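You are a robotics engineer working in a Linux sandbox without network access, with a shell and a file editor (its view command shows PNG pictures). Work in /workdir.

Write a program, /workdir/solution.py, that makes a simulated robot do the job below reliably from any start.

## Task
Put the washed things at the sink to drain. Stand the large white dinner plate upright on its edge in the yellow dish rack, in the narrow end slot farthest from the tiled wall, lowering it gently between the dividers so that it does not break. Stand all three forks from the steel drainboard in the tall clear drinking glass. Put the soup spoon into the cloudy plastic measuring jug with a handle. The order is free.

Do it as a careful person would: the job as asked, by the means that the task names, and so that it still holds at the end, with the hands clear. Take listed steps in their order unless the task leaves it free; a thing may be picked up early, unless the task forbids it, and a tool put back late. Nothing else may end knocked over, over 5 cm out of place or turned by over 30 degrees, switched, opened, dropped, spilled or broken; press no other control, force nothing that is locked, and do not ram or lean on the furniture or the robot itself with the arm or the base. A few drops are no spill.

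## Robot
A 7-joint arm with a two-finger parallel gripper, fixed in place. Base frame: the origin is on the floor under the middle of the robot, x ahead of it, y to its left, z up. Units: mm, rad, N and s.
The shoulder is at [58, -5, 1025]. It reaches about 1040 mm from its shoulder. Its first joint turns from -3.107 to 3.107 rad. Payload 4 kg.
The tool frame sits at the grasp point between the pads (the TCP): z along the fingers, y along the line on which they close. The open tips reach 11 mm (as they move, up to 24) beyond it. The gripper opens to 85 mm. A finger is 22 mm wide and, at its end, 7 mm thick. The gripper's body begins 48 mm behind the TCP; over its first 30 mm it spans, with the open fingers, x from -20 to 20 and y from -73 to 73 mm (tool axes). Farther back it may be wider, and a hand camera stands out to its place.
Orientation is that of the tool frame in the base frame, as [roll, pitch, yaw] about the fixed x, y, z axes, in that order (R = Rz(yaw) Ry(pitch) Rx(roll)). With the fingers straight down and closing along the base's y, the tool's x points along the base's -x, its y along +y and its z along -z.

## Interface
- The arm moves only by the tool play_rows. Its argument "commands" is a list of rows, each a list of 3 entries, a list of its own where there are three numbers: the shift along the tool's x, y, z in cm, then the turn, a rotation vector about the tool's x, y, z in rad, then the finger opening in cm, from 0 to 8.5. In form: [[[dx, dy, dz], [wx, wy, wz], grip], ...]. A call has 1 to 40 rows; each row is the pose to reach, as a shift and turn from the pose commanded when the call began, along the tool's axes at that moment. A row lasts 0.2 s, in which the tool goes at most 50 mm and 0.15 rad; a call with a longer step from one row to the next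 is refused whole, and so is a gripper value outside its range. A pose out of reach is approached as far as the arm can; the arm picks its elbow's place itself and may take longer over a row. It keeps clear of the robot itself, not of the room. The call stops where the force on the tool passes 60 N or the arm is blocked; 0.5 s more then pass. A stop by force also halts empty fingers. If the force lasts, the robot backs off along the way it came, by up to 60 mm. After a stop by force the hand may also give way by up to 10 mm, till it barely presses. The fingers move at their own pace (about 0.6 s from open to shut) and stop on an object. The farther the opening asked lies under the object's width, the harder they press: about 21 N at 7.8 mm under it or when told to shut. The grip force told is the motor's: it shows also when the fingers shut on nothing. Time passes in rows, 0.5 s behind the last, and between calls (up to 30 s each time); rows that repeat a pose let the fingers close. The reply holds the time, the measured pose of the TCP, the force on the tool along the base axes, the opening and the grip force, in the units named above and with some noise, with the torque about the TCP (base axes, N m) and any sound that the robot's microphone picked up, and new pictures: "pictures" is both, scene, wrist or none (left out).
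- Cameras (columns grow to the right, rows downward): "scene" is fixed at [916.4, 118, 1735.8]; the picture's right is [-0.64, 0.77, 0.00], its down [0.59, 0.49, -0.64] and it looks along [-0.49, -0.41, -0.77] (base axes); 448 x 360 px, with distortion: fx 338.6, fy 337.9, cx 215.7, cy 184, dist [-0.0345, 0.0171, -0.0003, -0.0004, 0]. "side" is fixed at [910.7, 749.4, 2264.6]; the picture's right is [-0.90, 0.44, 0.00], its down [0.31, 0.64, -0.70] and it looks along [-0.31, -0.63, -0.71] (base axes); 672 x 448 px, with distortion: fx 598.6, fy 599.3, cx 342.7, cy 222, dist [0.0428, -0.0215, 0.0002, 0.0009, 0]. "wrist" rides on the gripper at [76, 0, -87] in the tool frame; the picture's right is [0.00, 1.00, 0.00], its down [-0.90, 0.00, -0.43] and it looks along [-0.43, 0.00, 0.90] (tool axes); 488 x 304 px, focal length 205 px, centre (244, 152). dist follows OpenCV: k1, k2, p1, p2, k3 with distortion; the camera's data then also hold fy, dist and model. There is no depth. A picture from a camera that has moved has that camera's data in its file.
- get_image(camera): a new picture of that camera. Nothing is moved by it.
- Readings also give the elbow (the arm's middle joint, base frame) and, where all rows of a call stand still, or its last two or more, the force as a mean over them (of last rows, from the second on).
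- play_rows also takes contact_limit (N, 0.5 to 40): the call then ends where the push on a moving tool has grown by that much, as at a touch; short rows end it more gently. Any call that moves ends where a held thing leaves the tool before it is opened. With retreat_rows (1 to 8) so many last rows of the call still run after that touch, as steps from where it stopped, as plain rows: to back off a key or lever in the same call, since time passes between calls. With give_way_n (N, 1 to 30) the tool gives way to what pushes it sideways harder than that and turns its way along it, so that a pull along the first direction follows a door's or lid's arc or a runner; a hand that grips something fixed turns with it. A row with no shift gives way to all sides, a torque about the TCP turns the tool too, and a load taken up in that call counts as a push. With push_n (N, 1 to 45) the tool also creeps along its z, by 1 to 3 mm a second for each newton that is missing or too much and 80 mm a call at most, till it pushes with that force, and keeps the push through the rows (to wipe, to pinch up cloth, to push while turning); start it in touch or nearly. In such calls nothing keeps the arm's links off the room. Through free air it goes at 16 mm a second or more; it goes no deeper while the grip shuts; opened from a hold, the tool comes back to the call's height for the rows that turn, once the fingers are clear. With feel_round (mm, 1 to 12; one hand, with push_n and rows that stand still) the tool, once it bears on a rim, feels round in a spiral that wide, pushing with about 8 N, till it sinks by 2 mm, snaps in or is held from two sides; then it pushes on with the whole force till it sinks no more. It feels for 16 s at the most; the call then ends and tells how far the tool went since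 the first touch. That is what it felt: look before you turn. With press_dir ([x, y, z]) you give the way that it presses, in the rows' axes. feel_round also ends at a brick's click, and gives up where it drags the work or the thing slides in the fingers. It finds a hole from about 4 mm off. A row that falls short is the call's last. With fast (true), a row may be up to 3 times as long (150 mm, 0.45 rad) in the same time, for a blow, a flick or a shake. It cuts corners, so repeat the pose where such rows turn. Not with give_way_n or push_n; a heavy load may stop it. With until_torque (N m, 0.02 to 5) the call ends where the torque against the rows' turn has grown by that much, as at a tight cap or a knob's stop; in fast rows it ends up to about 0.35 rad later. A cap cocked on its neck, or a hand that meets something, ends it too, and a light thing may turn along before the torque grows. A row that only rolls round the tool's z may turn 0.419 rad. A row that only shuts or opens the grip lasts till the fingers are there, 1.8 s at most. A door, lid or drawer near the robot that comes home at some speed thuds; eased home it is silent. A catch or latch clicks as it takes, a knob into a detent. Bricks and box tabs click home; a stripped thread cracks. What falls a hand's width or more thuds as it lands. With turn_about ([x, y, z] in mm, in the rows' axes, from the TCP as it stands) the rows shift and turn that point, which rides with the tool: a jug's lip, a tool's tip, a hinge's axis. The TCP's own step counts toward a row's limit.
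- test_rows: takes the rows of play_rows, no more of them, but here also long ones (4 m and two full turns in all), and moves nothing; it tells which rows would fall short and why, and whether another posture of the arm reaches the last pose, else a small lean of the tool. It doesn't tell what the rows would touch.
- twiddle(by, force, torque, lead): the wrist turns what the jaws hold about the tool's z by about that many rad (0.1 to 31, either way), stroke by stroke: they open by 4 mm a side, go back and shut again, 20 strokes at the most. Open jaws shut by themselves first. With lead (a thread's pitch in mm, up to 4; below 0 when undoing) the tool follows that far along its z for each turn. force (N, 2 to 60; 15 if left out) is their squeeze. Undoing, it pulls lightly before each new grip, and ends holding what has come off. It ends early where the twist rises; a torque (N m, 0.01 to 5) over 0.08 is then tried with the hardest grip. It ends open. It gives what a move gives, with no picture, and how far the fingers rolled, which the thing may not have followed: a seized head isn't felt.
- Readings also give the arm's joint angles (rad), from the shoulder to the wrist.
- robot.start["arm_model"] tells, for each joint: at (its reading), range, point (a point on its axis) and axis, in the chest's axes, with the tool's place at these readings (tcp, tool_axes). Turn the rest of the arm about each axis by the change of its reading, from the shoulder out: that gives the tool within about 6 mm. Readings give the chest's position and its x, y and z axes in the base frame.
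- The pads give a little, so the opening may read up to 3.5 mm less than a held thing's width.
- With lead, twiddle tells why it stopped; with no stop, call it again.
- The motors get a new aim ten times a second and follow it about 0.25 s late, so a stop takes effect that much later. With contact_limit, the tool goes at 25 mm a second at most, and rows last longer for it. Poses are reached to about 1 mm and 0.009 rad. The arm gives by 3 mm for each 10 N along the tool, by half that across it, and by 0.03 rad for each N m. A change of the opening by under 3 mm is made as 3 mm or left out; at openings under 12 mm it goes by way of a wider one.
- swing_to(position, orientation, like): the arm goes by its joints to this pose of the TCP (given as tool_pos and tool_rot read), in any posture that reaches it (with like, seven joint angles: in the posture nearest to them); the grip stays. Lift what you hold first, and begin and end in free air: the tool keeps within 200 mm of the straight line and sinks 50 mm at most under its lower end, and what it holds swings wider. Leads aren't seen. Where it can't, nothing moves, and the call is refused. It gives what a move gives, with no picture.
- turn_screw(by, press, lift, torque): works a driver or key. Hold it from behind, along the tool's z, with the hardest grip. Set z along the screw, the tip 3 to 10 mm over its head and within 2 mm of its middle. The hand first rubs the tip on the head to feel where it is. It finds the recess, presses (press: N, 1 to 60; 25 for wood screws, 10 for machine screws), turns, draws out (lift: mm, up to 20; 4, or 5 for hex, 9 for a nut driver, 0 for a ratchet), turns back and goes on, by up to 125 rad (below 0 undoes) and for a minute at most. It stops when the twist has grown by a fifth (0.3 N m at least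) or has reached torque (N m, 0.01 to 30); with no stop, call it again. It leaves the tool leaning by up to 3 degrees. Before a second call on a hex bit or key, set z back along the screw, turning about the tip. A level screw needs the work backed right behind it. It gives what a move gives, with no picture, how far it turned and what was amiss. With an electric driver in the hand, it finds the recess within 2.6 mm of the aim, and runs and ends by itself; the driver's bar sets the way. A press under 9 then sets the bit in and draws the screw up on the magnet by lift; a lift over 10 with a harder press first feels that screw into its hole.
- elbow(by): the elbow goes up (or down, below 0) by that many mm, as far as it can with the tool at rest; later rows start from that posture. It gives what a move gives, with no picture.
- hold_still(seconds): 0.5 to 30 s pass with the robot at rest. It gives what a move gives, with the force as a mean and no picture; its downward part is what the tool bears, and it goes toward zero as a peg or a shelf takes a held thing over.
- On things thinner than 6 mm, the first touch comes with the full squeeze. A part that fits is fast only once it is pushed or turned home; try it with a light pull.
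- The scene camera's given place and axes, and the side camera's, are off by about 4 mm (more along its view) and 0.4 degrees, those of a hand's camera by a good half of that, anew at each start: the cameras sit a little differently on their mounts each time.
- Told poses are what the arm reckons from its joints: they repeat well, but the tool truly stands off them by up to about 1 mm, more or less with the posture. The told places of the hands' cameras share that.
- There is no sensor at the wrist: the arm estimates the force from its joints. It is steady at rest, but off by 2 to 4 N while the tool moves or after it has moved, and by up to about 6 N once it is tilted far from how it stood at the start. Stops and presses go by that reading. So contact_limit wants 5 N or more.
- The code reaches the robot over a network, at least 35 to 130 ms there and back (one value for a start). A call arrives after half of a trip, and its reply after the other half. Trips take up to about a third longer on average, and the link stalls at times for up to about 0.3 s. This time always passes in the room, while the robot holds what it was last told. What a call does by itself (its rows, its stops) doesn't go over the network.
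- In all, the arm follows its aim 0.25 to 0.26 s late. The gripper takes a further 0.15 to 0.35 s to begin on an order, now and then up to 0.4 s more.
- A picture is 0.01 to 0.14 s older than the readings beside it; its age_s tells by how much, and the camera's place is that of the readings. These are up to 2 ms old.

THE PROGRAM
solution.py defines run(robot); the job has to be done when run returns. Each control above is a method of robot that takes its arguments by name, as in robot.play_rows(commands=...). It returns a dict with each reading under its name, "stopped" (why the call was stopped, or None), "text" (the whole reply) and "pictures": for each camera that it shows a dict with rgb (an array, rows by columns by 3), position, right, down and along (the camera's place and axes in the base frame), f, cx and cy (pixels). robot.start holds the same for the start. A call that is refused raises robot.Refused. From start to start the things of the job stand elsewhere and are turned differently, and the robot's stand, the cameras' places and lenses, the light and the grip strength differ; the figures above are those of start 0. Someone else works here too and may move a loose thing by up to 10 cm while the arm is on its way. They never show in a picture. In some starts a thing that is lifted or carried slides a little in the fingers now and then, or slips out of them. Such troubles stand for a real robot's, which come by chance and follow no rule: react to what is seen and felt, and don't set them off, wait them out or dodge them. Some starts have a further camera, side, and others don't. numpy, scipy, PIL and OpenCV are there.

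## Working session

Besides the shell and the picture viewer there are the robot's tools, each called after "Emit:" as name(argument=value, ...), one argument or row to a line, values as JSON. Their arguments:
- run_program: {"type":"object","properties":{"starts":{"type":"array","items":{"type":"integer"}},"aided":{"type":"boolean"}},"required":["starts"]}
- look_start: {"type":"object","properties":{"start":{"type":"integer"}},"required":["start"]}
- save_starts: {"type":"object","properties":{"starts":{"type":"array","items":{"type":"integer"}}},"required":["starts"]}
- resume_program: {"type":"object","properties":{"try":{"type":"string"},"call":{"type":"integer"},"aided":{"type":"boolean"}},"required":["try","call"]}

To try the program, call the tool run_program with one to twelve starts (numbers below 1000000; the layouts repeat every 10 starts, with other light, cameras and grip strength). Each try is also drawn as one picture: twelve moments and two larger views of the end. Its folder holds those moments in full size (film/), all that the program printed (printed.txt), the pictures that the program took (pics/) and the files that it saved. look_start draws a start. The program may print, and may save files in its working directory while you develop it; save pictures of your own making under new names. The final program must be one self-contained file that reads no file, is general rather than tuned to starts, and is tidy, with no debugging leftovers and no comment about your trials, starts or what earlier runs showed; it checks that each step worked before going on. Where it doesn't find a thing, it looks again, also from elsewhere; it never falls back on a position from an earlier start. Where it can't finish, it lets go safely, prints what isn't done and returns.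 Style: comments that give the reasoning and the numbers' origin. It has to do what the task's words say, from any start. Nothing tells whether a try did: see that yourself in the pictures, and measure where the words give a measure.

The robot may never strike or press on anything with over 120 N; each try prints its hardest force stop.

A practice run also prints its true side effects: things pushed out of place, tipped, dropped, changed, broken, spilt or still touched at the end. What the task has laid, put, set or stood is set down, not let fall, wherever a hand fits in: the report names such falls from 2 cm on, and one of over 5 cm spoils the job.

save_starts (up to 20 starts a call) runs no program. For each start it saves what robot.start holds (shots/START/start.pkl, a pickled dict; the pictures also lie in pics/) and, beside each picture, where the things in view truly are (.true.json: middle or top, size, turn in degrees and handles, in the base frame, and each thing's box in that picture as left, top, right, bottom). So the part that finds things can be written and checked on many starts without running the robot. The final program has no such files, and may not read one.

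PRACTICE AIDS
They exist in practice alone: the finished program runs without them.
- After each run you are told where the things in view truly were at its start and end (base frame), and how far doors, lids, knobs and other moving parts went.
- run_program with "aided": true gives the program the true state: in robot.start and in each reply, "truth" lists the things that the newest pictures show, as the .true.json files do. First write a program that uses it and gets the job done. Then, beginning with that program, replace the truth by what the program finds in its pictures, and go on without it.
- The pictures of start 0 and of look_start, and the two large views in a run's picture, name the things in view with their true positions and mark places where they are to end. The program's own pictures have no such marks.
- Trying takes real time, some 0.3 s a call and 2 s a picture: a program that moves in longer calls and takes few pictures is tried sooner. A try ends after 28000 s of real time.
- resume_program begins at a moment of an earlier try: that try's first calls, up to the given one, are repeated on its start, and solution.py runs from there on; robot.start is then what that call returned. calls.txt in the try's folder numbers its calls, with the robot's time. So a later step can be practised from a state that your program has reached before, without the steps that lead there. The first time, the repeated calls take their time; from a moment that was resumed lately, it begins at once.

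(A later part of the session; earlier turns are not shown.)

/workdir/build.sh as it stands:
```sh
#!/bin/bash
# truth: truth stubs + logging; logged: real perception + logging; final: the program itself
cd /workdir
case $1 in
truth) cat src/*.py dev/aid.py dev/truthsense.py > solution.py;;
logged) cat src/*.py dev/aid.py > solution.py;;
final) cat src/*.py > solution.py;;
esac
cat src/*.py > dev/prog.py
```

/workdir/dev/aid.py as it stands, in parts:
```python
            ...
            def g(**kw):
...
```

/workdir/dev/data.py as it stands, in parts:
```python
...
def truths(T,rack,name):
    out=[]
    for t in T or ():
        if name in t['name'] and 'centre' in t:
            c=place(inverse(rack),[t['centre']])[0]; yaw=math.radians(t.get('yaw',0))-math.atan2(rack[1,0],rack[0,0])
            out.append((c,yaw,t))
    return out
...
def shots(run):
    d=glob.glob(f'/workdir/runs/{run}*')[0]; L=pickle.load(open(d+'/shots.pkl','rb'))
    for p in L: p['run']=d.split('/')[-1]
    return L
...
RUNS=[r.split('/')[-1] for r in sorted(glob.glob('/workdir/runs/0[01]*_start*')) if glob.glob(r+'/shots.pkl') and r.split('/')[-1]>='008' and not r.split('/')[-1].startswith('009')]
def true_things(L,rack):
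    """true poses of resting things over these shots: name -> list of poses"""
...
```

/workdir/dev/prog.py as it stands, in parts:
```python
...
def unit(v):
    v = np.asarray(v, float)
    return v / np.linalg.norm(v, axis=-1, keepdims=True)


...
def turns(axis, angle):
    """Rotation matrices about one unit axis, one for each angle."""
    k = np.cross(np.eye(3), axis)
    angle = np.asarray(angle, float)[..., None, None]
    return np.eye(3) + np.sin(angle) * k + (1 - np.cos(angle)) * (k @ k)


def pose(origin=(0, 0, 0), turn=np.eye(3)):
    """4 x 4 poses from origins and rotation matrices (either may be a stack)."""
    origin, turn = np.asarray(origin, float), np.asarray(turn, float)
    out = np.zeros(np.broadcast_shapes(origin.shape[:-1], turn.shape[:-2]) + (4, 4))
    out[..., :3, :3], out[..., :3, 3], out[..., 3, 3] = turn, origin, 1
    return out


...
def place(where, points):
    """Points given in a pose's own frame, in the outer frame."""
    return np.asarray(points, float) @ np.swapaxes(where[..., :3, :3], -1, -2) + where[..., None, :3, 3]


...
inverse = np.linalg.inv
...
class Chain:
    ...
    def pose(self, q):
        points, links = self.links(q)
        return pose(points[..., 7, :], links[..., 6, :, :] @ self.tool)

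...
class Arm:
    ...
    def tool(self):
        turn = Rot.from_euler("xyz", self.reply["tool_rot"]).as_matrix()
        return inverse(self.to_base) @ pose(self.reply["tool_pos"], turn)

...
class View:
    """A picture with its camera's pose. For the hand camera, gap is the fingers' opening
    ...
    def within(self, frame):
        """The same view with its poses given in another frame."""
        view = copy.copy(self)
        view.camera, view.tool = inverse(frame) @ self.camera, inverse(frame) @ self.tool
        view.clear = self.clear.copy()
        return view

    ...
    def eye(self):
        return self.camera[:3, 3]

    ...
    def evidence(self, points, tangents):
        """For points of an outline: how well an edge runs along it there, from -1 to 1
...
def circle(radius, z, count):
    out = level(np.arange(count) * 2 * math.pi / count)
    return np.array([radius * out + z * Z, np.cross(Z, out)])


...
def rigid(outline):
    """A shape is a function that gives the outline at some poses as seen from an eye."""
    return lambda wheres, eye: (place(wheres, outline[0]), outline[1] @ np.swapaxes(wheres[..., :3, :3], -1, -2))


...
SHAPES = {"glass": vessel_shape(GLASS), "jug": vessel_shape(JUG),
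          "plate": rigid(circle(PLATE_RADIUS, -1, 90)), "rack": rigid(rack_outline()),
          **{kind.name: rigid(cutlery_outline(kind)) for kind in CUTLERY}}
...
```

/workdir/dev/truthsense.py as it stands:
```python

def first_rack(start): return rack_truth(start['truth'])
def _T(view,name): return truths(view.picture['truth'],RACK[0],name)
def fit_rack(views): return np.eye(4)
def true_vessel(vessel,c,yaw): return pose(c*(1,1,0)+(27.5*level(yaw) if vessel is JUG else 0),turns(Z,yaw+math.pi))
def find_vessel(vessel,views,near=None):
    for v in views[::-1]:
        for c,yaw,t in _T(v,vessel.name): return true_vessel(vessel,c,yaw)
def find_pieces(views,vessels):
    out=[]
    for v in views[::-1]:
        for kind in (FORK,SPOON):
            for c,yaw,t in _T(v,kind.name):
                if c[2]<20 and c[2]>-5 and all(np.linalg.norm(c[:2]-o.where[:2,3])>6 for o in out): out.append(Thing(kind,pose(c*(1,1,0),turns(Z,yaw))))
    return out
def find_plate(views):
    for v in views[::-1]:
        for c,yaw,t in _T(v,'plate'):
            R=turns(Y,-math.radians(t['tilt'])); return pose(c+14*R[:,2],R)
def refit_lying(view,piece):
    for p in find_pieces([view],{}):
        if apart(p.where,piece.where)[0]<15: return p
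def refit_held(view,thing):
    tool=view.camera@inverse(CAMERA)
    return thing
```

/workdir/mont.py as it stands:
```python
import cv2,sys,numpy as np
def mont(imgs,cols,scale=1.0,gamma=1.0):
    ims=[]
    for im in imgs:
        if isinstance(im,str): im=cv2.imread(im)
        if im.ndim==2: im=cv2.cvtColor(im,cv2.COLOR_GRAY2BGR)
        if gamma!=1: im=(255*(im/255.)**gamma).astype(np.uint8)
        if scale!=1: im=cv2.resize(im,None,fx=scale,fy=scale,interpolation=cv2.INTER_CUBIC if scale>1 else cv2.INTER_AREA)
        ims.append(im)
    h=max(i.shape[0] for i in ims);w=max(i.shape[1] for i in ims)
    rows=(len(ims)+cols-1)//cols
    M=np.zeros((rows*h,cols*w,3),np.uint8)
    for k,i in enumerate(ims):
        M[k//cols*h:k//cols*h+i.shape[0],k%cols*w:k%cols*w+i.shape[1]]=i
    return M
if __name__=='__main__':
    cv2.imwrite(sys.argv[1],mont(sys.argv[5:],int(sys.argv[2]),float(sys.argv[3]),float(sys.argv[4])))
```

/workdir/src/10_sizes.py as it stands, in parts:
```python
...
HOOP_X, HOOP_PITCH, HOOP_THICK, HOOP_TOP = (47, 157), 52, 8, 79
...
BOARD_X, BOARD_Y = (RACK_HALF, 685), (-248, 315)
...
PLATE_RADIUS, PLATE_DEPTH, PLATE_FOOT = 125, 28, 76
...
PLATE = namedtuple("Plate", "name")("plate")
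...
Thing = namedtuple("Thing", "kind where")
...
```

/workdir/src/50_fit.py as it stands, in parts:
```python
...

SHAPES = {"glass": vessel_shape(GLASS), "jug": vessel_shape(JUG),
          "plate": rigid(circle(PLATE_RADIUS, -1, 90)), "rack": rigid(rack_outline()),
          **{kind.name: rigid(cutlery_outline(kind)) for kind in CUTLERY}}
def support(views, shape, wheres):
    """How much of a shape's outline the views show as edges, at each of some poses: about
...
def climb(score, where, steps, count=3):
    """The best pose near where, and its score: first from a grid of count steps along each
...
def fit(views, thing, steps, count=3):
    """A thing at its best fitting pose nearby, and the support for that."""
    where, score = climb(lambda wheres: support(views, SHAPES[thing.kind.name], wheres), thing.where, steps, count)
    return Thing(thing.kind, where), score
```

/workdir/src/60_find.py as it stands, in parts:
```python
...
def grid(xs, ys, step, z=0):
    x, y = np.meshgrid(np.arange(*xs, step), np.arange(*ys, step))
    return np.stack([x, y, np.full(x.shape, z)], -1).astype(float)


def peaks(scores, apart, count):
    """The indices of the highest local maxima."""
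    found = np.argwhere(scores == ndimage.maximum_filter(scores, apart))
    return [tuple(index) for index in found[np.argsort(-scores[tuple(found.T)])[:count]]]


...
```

View /workdir/viz/a.png

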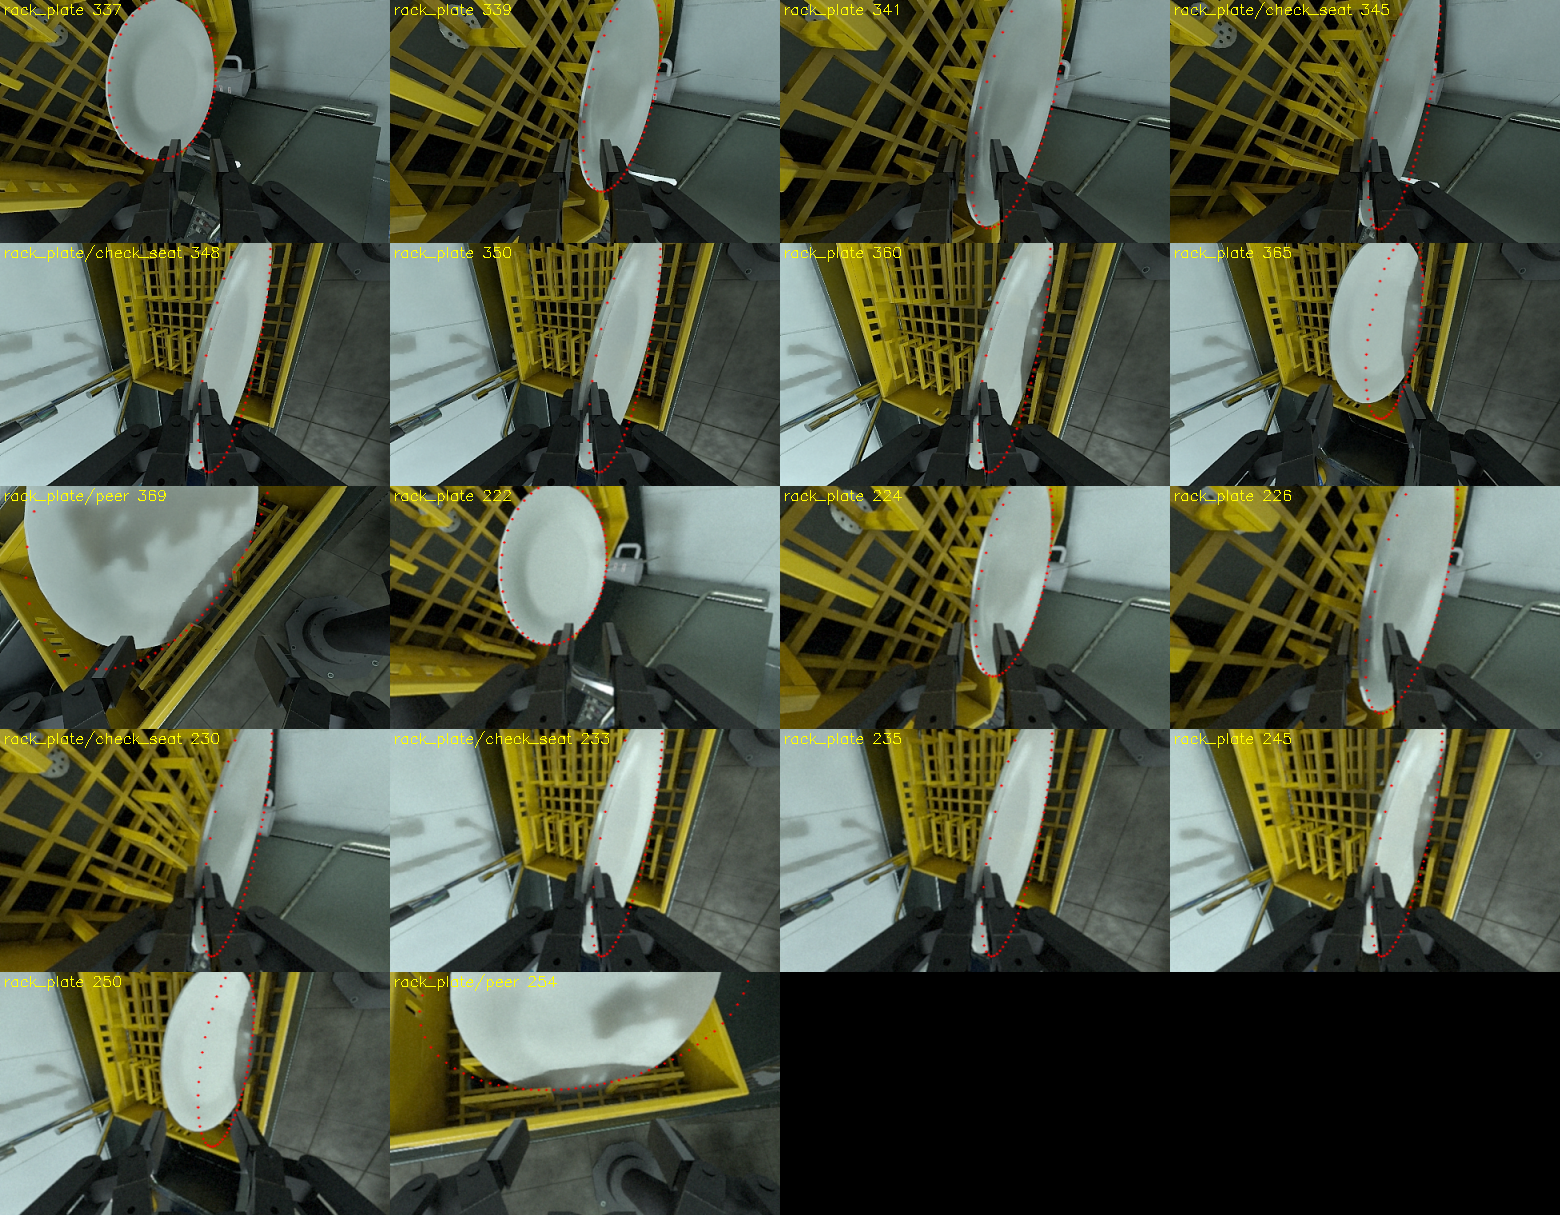

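```bash
cd /workdir && cat > t.py <<'EOF'
import sys,time; sys.path.insert(0,'dev')
from data import *
M=pickle.load(open('dev/mounts2.pkl','rb'))
def plate_shape(r,z,rho):
    ring=rigid(circle(r,z,90))
    def shape(wheres,eye):
        points,tangents=ring(wheres,eye)
        out=unit(np.cross(tangents,points-eye))
        out*=np.sign((out*(points-points.mean(-2,keepdims=True))).sum(-1,keepdims=True))
        return points+rho*out,tangents
    return shape
items=[]
for r in RUNS:
    L=shots(r); w=true_things(L[:5],L[0]['to_base'])['plate'][0]
    for p in L[:5]+[p for p in L if p['tag']=='rack_plate' and not p['held']][:3]+[p for p in L if p['tag']=='stow'][:3]:
        v=View(p,p['gap']).within(p['to_base']); x=M[r]; v.camera=v.camera@pose(x[:3],Rot.from_rotvec(x[3:]/300).as_matrix())
        if v.evidence(*SHAPES['plate'](w,v.eye))[1].mean()>.4: items.append((v,w))
print(len(items))
f=lambda g:-np.mean([v.evidence(*plate_shape(*g[:3])(w@pose((g[3],g[4],0),turns(Y,g[5]/100)),v.eye))[0].mean() for v,w in items])
x0=np.array([123,-2.5,2,0,0,0]); print(f(x0),f([125,-1,0,0,0,0]))
res=optimize.minimize(f,x0,method='Nelder-Mead',options=dict(initial_simplex=np.vstack([x0,x0+np.eye(6)]),xatol=.05,fatol=1e-4)); print(res.x,res.fun)
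print([ (t['centre'],t['foot_top_z'],t['tilt']) for c,y,t in truths(L[0]['truth'],L[0]['to_base'],'plate')])
EOF
time python t.py
```

```text
75
-0.5101231753503025 -0.43883337864444844
[122.96321257  -4.67217753   1.67935856  -0.07625319  -0.75128495  -0.38502048] -0.6663357891227423
[([523.0, -283.0, 945.0], [926.0, 964.0], 2)]
real	0m10.815s
user	0m9.923s
sys	0m0.902s
```

```bash
cd /workdir && python - <<'EOF'
p='src/50_fit.py'; s=open(p).read()
s=s.replace('''SHAPES = {"glass"''','''def plate_shape(wheres, eye):
    """The outline of the bead in which the plate's rim ends."""
    points, tangents = rigid(circle(PLATE_RADIUS - 2, -4.7, 72))(wheres, eye)
    out = unit(np.cross(tangents, points - eye))
    out *= np.sign((out * (points - points.mean(-2, keepdims=True))).sum(-1, keepdims=True))
    return points + 1.7 * out, tangents


SHAPES = {"glass"''')
s=s.replace('"plate": rigid(circle(PLATE_RADIUS, -1, 90))','"plate": plate_shape')
open(p,'w').write(s)
p='src/60_find.py'; s=open(p).read()
s+='''def find_plate(views):
    """The plate as it lies on the rack or on the board, and its score."""
    spots = np.array([grid((-150, BOARD_X[1] - 100), (-180, BOARD_Y[1] - 100), 5, z)
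                      for z in (PLATE_DEPTH, HOOP_TOP + PLATE_DEPTH - 10, HOOP_TOP + PLATE_DEPTH)])
    scores = np.array([support(views, plate_shape, pose(layer)) for layer in spots])
    fits = [fit(views, Thing(PLATE, pose(spots[index])), (4, 4, 4, 0.04, 0.04, 0), 7)
            for index in peaks(scores, (3, 9, 9), 4)]
    return max(fits, key=lambda found: found[1])


def refit_held(view, thing):
    """A held thing's seat in the tool's frame, and its score.

    Between the pads it can slide and turn in their plane. A picture tells a turn from a
    slide toward the camera but poorly, so each slide costs a little: 3 mm a twentieth of
    a good score. That leaves a fork's tip uncertain by 2 mm."""
    view = view.within(view.tool)
    pads = pose(12 * Z)
    own = inverse(pads) @ thing.where

    def score(wheres):
        slide = ((wheres[..., :3, 3] - pads[:3, 3]) ** 2).sum(-1)
        return support([view], SHAPES[thing.kind.name], wheres @ own) - 0.003 * slide

    where = climb(score, pads, (1.2, 0, 1.2, 0, 0.02, 0), 17)[0]
    where, best = climb(score, where, (0.8, 0.6, 0.8, 0.012, 0.008, 0.012), 5)
    return Thing(thing.kind, where @ own), best


'''
open(p,'w').write(s)
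EOF
./build.sh truth
cat > t.py <<'EOF'
import sys,time; sys.path.insert(0,'dev')
from data import *
for r in RUNS:
    L=shots(r); w=true_things(L[:5],L[0]['to_base'])['plate'][0]
    V=[view(p) for p in L[:5]]; t=time.time(); got,s=find_plate(V); t=time.time()-t
    e=lambda a:(f"{(a[:3,3]-w[:3,3]).round(1)} {np.degrees(a[:2,2]-w[:2,2]).round(1)}")
    line=f'{r} {s:.2f} {e(got.where)} {t:.0f}s'
    for p in [p for p in L if p['tag']=='rack_plate' and not p['held']][:2]:
        v=view(p); g2,s2=fit([v],got,(1.5,1.5,1.5,.01,.01,0),5); line+=f' | {s2:.2f} {e(g2.where)}'
    print(line)
    for p in [p for p in L if p['held'] and p['held'][0]=='plate']:
        v=view(p); c,yaw,tt=truths(p['truth'],p['to_base'],'plate')[0]; t=time.time()
        g,s=refit_held(v,Thing(PLATE,p['held'][1])); a=v.tool@g.where; b=v.tool@p['held'][1]
        print('     held',p['call'],round(s,2),'err',(place(a,[-14*Z])[0]-c).round(1),'nominal',(place(b,[-14*Z])[0]-c).round(1),'tilt',round(math.degrees(math.acos(a[2,2])),1),round(math.degrees(math.acos(b[2,2])),1),'true',tt['tilt'],round(time.time()-t,1))
EOF
time python t.py
```

```text
008_start20 0.70 [ 0.4 -0.4  0.3] [-0.3 -0.6] 12s | 0.75 [ 1.6 -2.8 -2.3] [0.2 0.4] | 0.70 [ 2.3 -1.7 -2.1] [0.5 0.4]
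     held 355 0.49 err [-0.   1.8 -1.5] nominal [1.7 1.3 2.5] tilt 7.8 5.5 true 7 0.5
     held 358 0.37 err [ 6.6 -7.   3.2] nominal [ 3.1 -5.6  1.4] tilt 90.0 89.8 true 90 0.5
     held 360 0.37 err [ 6.3 -6.3  3.6] nominal [ 2.7 -4.9  1.8] tilt 89.9 89.8 true 90 0.5
     held 365 0.56 err [ 0.5 -0.5  0.8] nominal [ 3.2 -4.3  1.5] tilt 90.3 89.8 true 90 0.5
008_start21 0.74 [ 0.3 -1.7  0.2] [ 0.1 -0.6] 10s | 0.73 [-0.4 -1.2  0.7] [-0.5 -0.1] | 0.70 [ 0.2 -0.7 -0.2] [-0.3 -0.1]
008_start22 0.81 [ 1.  -0.3  0. ] [ 0.2 -1.1] 10s | 0.69 [-0.4 -0.5  1.6] [-0.5  0.1] | 0.71 [ 0.3 -0.7  0.5] [-0.3 -0.1]
     held 274 0.59 err [1.4 6.  0.3] nominal [1.9 1.9 4.6] tilt 7.1 5.7 true 7 0.5
     held 277 0.56 err [ 8.9 -0.2 -2.4] nominal [ 2.4 -3.1 -0.5] tilt 90.7 89.7 true 90 0.4
     held 279 0.55 err [ 3.2  0.8 -3.2] nominal [ 2.5 -2.8 -0.4] tilt 90.5 90.1 true 91 0.5
     held 288 0.52 err [ 3.7  0.1 -3.4] nominal [ 2.  -2.8 -1.1] tilt 90.5 90.3 true 90 0.5
008_start23 0.77 [-1.5 -1.1 -1.3] [-0.5 -0.5] 10s | 0.72 [-1.5 -1.3  1.6] [-0.2  0.3] | 0.68 [-0.7 -1.3  0.4] [-0.5 -0.2]
008_start24 0.75 [ 1.4 -1.  -0.8] [-0.9 -0.6] 10s | 0.71 [ 0.4 -1.8 -0.1] [-0.2 -0.1] | 0.69 [-0.4 -1.9  0.2] [0.1 0.1]
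     held 180 0.52 err [-2.3  6.7 -0.6] nominal [1.2 0.7 2.9] tilt 7.6 5.8 true 7 0.5
     held 183 0.52 err [ 4.5 -1.1 -2.1] nominal [ 1.5 -3.8 -1.2] tilt 90.8 89.8 true 90 0.5
     held 185 0.5 err [ 3.9  0.1 -4.7] nominal [ 2.1 -3.3 -1.3] tilt 90.4 89.8 true 90 0.5
     held 194 0.47 err [ 2.8  0.8 -4.9] nominal [ 1.5 -2.8 -1.7] tilt 90.4 89.9 true 90 0.6
008_start25 0.73 [-0.1 -0.4  0.9] [ 0.5 -1.1] 10s
010_start26 0.75 [-0.4  0.5 -0.6] [-0.5 -1.1] 10s | 0.71 [ 0.1 -1.5  0. ] [-0.1  0.2] | 0.70 [ 1.  -0.6 -0.4] [-0.1  0.1]
     held 172 0.51 err [-15.1  14.9   2.8] nominal [-2.7  3.7  4.7] tilt 6.7 5.2 true 6 0.4
     held 175 0.56 err [17.6 -1.  -0.3] nominal [ 4.1 -2.4 -0.3] tilt 90.5 89.8 true 89 0.4
     held 177 0.53 err [18.3 -2.8 -0.2] nominal [ 4.4 -2.8 -0. ] tilt 90.4 89.8 true 89 0.4
     held 187 0.47 err [15.6 -0.9 -0.9] nominal [ 4.  -1.6  0.4] tilt 90.0 90.1 true 89 0.5
010_start27 0.82 [-1.3 -0.7 -0.5] [-0.7 -0.2] 14s | 0.74 [-0.9 -1.3 -0.4] [-0.1  0.5] | 0.70 [ 0.3 -0.8 -0.8] [-0.1  0.1]
     held 345 0.52 err [-12.6  11.8   1.6] nominal [-2.7  2.9  3.1] tilt 6.4 5.0 true 5 0.7
     held 348 0.55 err [13.  -2.1 -1.3] nominal [ 4.1 -3.3 -0.7] tilt 89.9 89.9 true 89 0.6
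     held 350 0.55 err [13.  -2.  -0.4] nominal [ 3.7 -2.8 -0. ] tilt 89.7 89.9 true 89 0.8
     held 360 0.5 err [13.  -3.7 -1.4] nominal [ 3.9 -1.8 -0.2] tilt 89.4 89.9 true 88 0.7
010_start28 0.78 [-1.7 -0.4  1.3] [0.5 0. ] 16s | 0.69 [-0.9 -1.7  1. ] [-0.6 -0. ] | 0.67 [-0.4 -1.1 -0.1] [-0.4 -0.1]
     held 230 0.51 err [-8.   8.6  1.1] nominal [-2.4  2.8  3.3] tilt 5.2 5.0 true 5 0.7
     held 233 0.55 err [14.3 -1.9 -1.1] nominal [ 3.  -2.1 -1.1] tilt 89.4 89.8 true 89 0.7
     held 235 0.55 err [15.6 -3.1 -1.4] nominal [ 3.3 -1.8 -1. ] tilt 89.9 89.8 true 89 0.8
     held 245 0.46 err [12.9 -2.4  0.7] nominal [ 3.  -1.2 -0.5] tilt 89.2 89.8 true 88 0.6
010_start29 0.78 [-0.5 -0.   1.1] [ 0.5 -0.6] 14s | 0.69 [-0.4 -1.4 -0. ] [-0.1  0.1] | 0.68 [ 0.5 -0.4 -1.1] [-0.2  0.1]
     held 306 0.53 err [-14.4  14.7   2. ] nominal [-1.7  3.5  3.7] tilt 6.0 4.7 true 5 0.6
     held 309 0.56 err [17.9 -1.2 -0.2] nominal [ 4.  -2.6 -0.4] tilt 90.3 90.2 true 90 0.7
     held 311 0.56 err [17.5 -0.7 -0.7] nominal [ 3.9 -1.7 -0.8] tilt 90.2 90.1 true 89 0.7
     held 321 0.5 err [14.2 -1.9 -1. ] nominal [ 3.7 -1.7 -0.8] tilt 90.5 90.4 true 89 0.6
010_start30 0.71 [-0.3 -0.6 -1.3] [-0.5 -0.8] 13s | 0.74 [-1.7 -0.3  0.9] [-0.1 -0. ] | 0.68 [ 0.  -0.1 -0.7] [ 0.1 -0.4]
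     held 352 0.5 err [-7.2  0.8  2.6] nominal [-5.3  0.8  6.5] tilt 6.5 5.1 true 6 0.5
     held 355 0.55 err [17.5 -4.8  5.7] nominal [ 3.  -5.8  5.5] tilt 91.0 89.9 true 89 0.7
     held 357 0.54 err [18.3 -4.9  5. ] nominal [ 3.2 -6.   5. ] tilt 90.8 89.9 true 89 0.6
     held 364 0.5 err [14.6 -4.2  4.1] nominal [ 3.4 -4.9  5.3] tilt 90.0 89.7 true 88 0.6
010_start32 0.69 [-1.7 -1.8 -1.1] [-0.6 -0.3] 12s | 0.76 [-0.1 -1.4  0.6] [-0.6  0.1] | 0.72 [-0.1 -0.5 -0.3] [-0.4 -0.1]
     held 362 0.5 err [-7.9 11.6  1.2] nominal [-3.3  3.3  4.2] tilt 5.6 5.0 true 5 0.5
     held 365 0.49 err [15.1 -3.   0.7] nominal [ 4.8 -2.3  0.1] tilt 88.9 89.7 true 89 0.4
     held 367 0.48 err [13.6 -2.7  0.8] nominal [ 4.4 -1.9 -0.2] tilt 89.0 89.7 true 89 0.4
     held 377 0.46 err [ 4.1 -2.4  1.5] nominal [ 4.3 -2.4 -0.2] tilt 89.1 89.7 true 88 0.5
010_start35 0.80 [-0.5 -0.4  0.5] [ 0.5 -0.6] 13s | 0.69 [ 0.4 -1.1  0.6] [-0.6 -0.2] | 0.66 [-0.  -0.9  0. ] [-0.2  0.1]
     held 295 0.53 err [-15.   14.4   2.8] nominal [-2.6  3.4  4.4] tilt 6.2 5.1 true 5 0.6
     held 298 0.53 err [13.  -3.3  0.3] nominal [ 4.2 -2.6  0.5] tilt 89.2 89.8 true 89 0.6
     held 300 0.54 err [12.5 -2.3 -0.3] nominal [ 4.2 -2.  -0.2] tilt 89.1 89.7 true 89 0.5
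     held 310 0.5 err [13.9 -2.6  0.4] nominal [ 4.2 -2.3 -0.1] tilt 89.1 89.8 true 88 0.6
real	3m4.877s
user	2m58.602s
sys	0m14.272s
```

```bash
cd /workdir && ls -la . src dev runs && cat build.sh && wc -l src/*.py dev/*.py
```

```text
.:
total 132
drwxr-xr-x  9 agent agent  4096 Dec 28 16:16 .
drwxr-xr-x 22 root  root   4096 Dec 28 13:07 ..
-rwxr-xr-x  1 agent agent   309 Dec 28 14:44 build.sh
drwxr-xr-x  2 agent agent  4096 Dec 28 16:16 dev
-rw-r--r--  1 agent agent  1007 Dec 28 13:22 layouts.py
-rw-r--r--  1 agent agent   807 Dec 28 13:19 mont.py
drwxr-xr-x  2 agent agent  4096 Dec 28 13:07 pics
drwxr-xr-x 22 agent agent  4096 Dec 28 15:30 runs
drwxr-xr-x 22 agent agent  4096 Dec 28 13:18 shots
-rw-r--r--  1 agent agent 72820 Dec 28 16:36 solution.py
drwxr-xr-x  2 agent agent  4096 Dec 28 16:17 src
drwxr-xr-x  3 agent agent  4096 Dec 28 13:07 start0
-rw-r--r--  1 agent agent  1061 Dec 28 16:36 t.py
-rw-r--r--  1 agent agent   272 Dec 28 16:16 t2.py
drwxr-xr-x  2 agent agent  4096 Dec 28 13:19 viz

dev:
total 148
drwxr-xr-x 2 agent agent  4096 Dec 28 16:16 .
drwxr-xr-x 9 agent agent  4096 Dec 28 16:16 ..
-rw-r--r-- 1 agent agent  4448 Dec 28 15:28 aid.py
-rw-r--r-- 1 agent agent  2818 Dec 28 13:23 base.py
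-rw-r--r-- 1 agent agent  3765 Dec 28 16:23 data.py
-rw-r--r-- 1 agent agent  1373 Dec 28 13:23 e1.py
-rw-r--r-- 1 agent agent  1070 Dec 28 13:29 e2.py
-rw-r--r-- 1 agent agent  1483 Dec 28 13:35 e3.py
-rw-r--r-- 1 agent agent   793 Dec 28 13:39 e4.py
-rw-r--r-- 1 agent agent  2472 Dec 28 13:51 e5.py
-rw-r--r-- 1 agent agent   565 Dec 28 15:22 e6.py
-rw-r--r-- 1 agent agent  2674 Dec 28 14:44 fake.py
-rw-r--r-- 1 agent agent  3774 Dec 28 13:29 kin.py
-rw-r--r-- 1 agent agent  1318 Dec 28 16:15 mounts.pkl
-rw-r--r-- 1 agent agent  1318 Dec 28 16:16 mounts2.pkl
-rw-r--r-- 1 agent agent   325 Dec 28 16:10 off.py
-rw-r--r-- 1 agent agent 67268 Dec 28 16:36 prog.py
-rw-r--r-- 1 agent agent  3202 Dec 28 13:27 tools.py
-rw-r--r-- 1 agent agent  1104 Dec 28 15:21 truthsense.py
-rw-r--r-- 1 agent agent  1231 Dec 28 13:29 x.py

runs:
total 88
drwxr-xr-x 22 agent agent 4096 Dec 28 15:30 .
drwxr-xr-x  9 agent agent 4096 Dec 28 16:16 ..
drwxr-xr-x  4 agent agent 4096 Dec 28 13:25 002_start0
drwxr-xr-x  4 agent agent 4096 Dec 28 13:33 003_start1
drwxr-xr-x  4 agent agent 4096 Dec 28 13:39 004_start0
drwxr-xr-x  4 agent agent 4096 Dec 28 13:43 005_start0
drwxr-xr-x  4 agent agent 4096 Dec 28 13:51 006_start5
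drwxr-xr-x  4 agent agent 4096 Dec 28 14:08 007_start5
drwxr-xr-x  4 agent agent 4096 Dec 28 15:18 008_start20
drwxr-xr-x  4 agent agent 4096 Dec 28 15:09 008_start21
drwxr-xr-x  4 agent agent 4096 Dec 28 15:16 008_start22
drwxr-xr-x  4 agent agent 4096 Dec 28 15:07 008_start23
drwxr-xr-x  4 agent agent 4096 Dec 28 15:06 008_start24
drwxr-xr-x  4 agent agent 4096 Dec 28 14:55 008_start25
drwxr-xr-x  4 agent agent 4096 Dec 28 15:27 009_start23
drwxr-xr-x  4 agent agent 4096 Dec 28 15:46 010_start26
drwxr-xr-x  4 agent agent 4096 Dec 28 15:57 010_start27
drwxr-xr-x  4 agent agent 4096 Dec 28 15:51 010_start28
drwxr-xr-x  4 agent agent 4096 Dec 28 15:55 010_start29
drwxr-xr-x  4 agent agent 4096 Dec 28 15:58 010_start30
drwxr-xr-x  4 agent agent 4096 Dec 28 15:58 010_start32
drwxr-xr-x  4 agent agent 4096 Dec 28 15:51 010_start35

src:
total 92
drwxr-xr-x 2 agent agent  4096 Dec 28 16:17 .
drwxr-xr-x 9 agent agent  4096 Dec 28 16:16 ..
-rw-r--r-- 1 agent agent  3088 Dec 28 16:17 00_head.py
-rw-r--r-- 1 agent agent  3965 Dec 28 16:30 10_sizes.py
-rw-r--r-- 1 agent agent 11921 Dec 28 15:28 20_plan.py
-rw-r--r-- 1 agent agent  4852 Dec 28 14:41 30_arm.py
-rw-r--r-- 1 agent agent  4931 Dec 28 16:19 40_view.py
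-rw-r--r-- 1 agent agent  5179 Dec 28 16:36 50_fit.py
-rw-r--r-- 1 agent agent  6742 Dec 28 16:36 60_find.py
-rw-r--r-- 1 agent agent  4850 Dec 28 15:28 70_ways.py
-rw-r--r-- 1 agent agent 21740 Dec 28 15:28 80_job.py
#!/bin/bash
# truth: truth stubs + logging; logged: real perception + logging; final: the program itself
cd /workdir
case $1 in
truth) cat src/*.py dev/aid.py dev/truthsense.py > solution.py;;
logged) cat src/*.py dev/aid.py > solution.py;;
final) cat src/*.py > solution.py;;
esac
cat src/*.py > dev/prog.py
    92 src/00_head.py
    84 src/10_sizes.py
   230 src/20_plan.py
   110 src/30_arm.py
   102 src/40_view.py
   115 src/50_fit.py
   125 src/60_find.py
    98 src/70_ways.py
   443 src/80_job.py
    72 dev/aid.py
    52 dev/base.py
    77 dev/data.py
    32 dev/e1.py
    23 dev/e2.py
    29 dev/e3.py
    17 dev/e4.py
    37 dev/e5.py
    12 dev/e6.py
    37 dev/fake.py
    68 dev/kin.py
    10 dev/off.py
  1399 dev/prog.py
    61 dev/tools.py
    25 dev/truthsense.py
    24 dev/x.py
  3374 total
```

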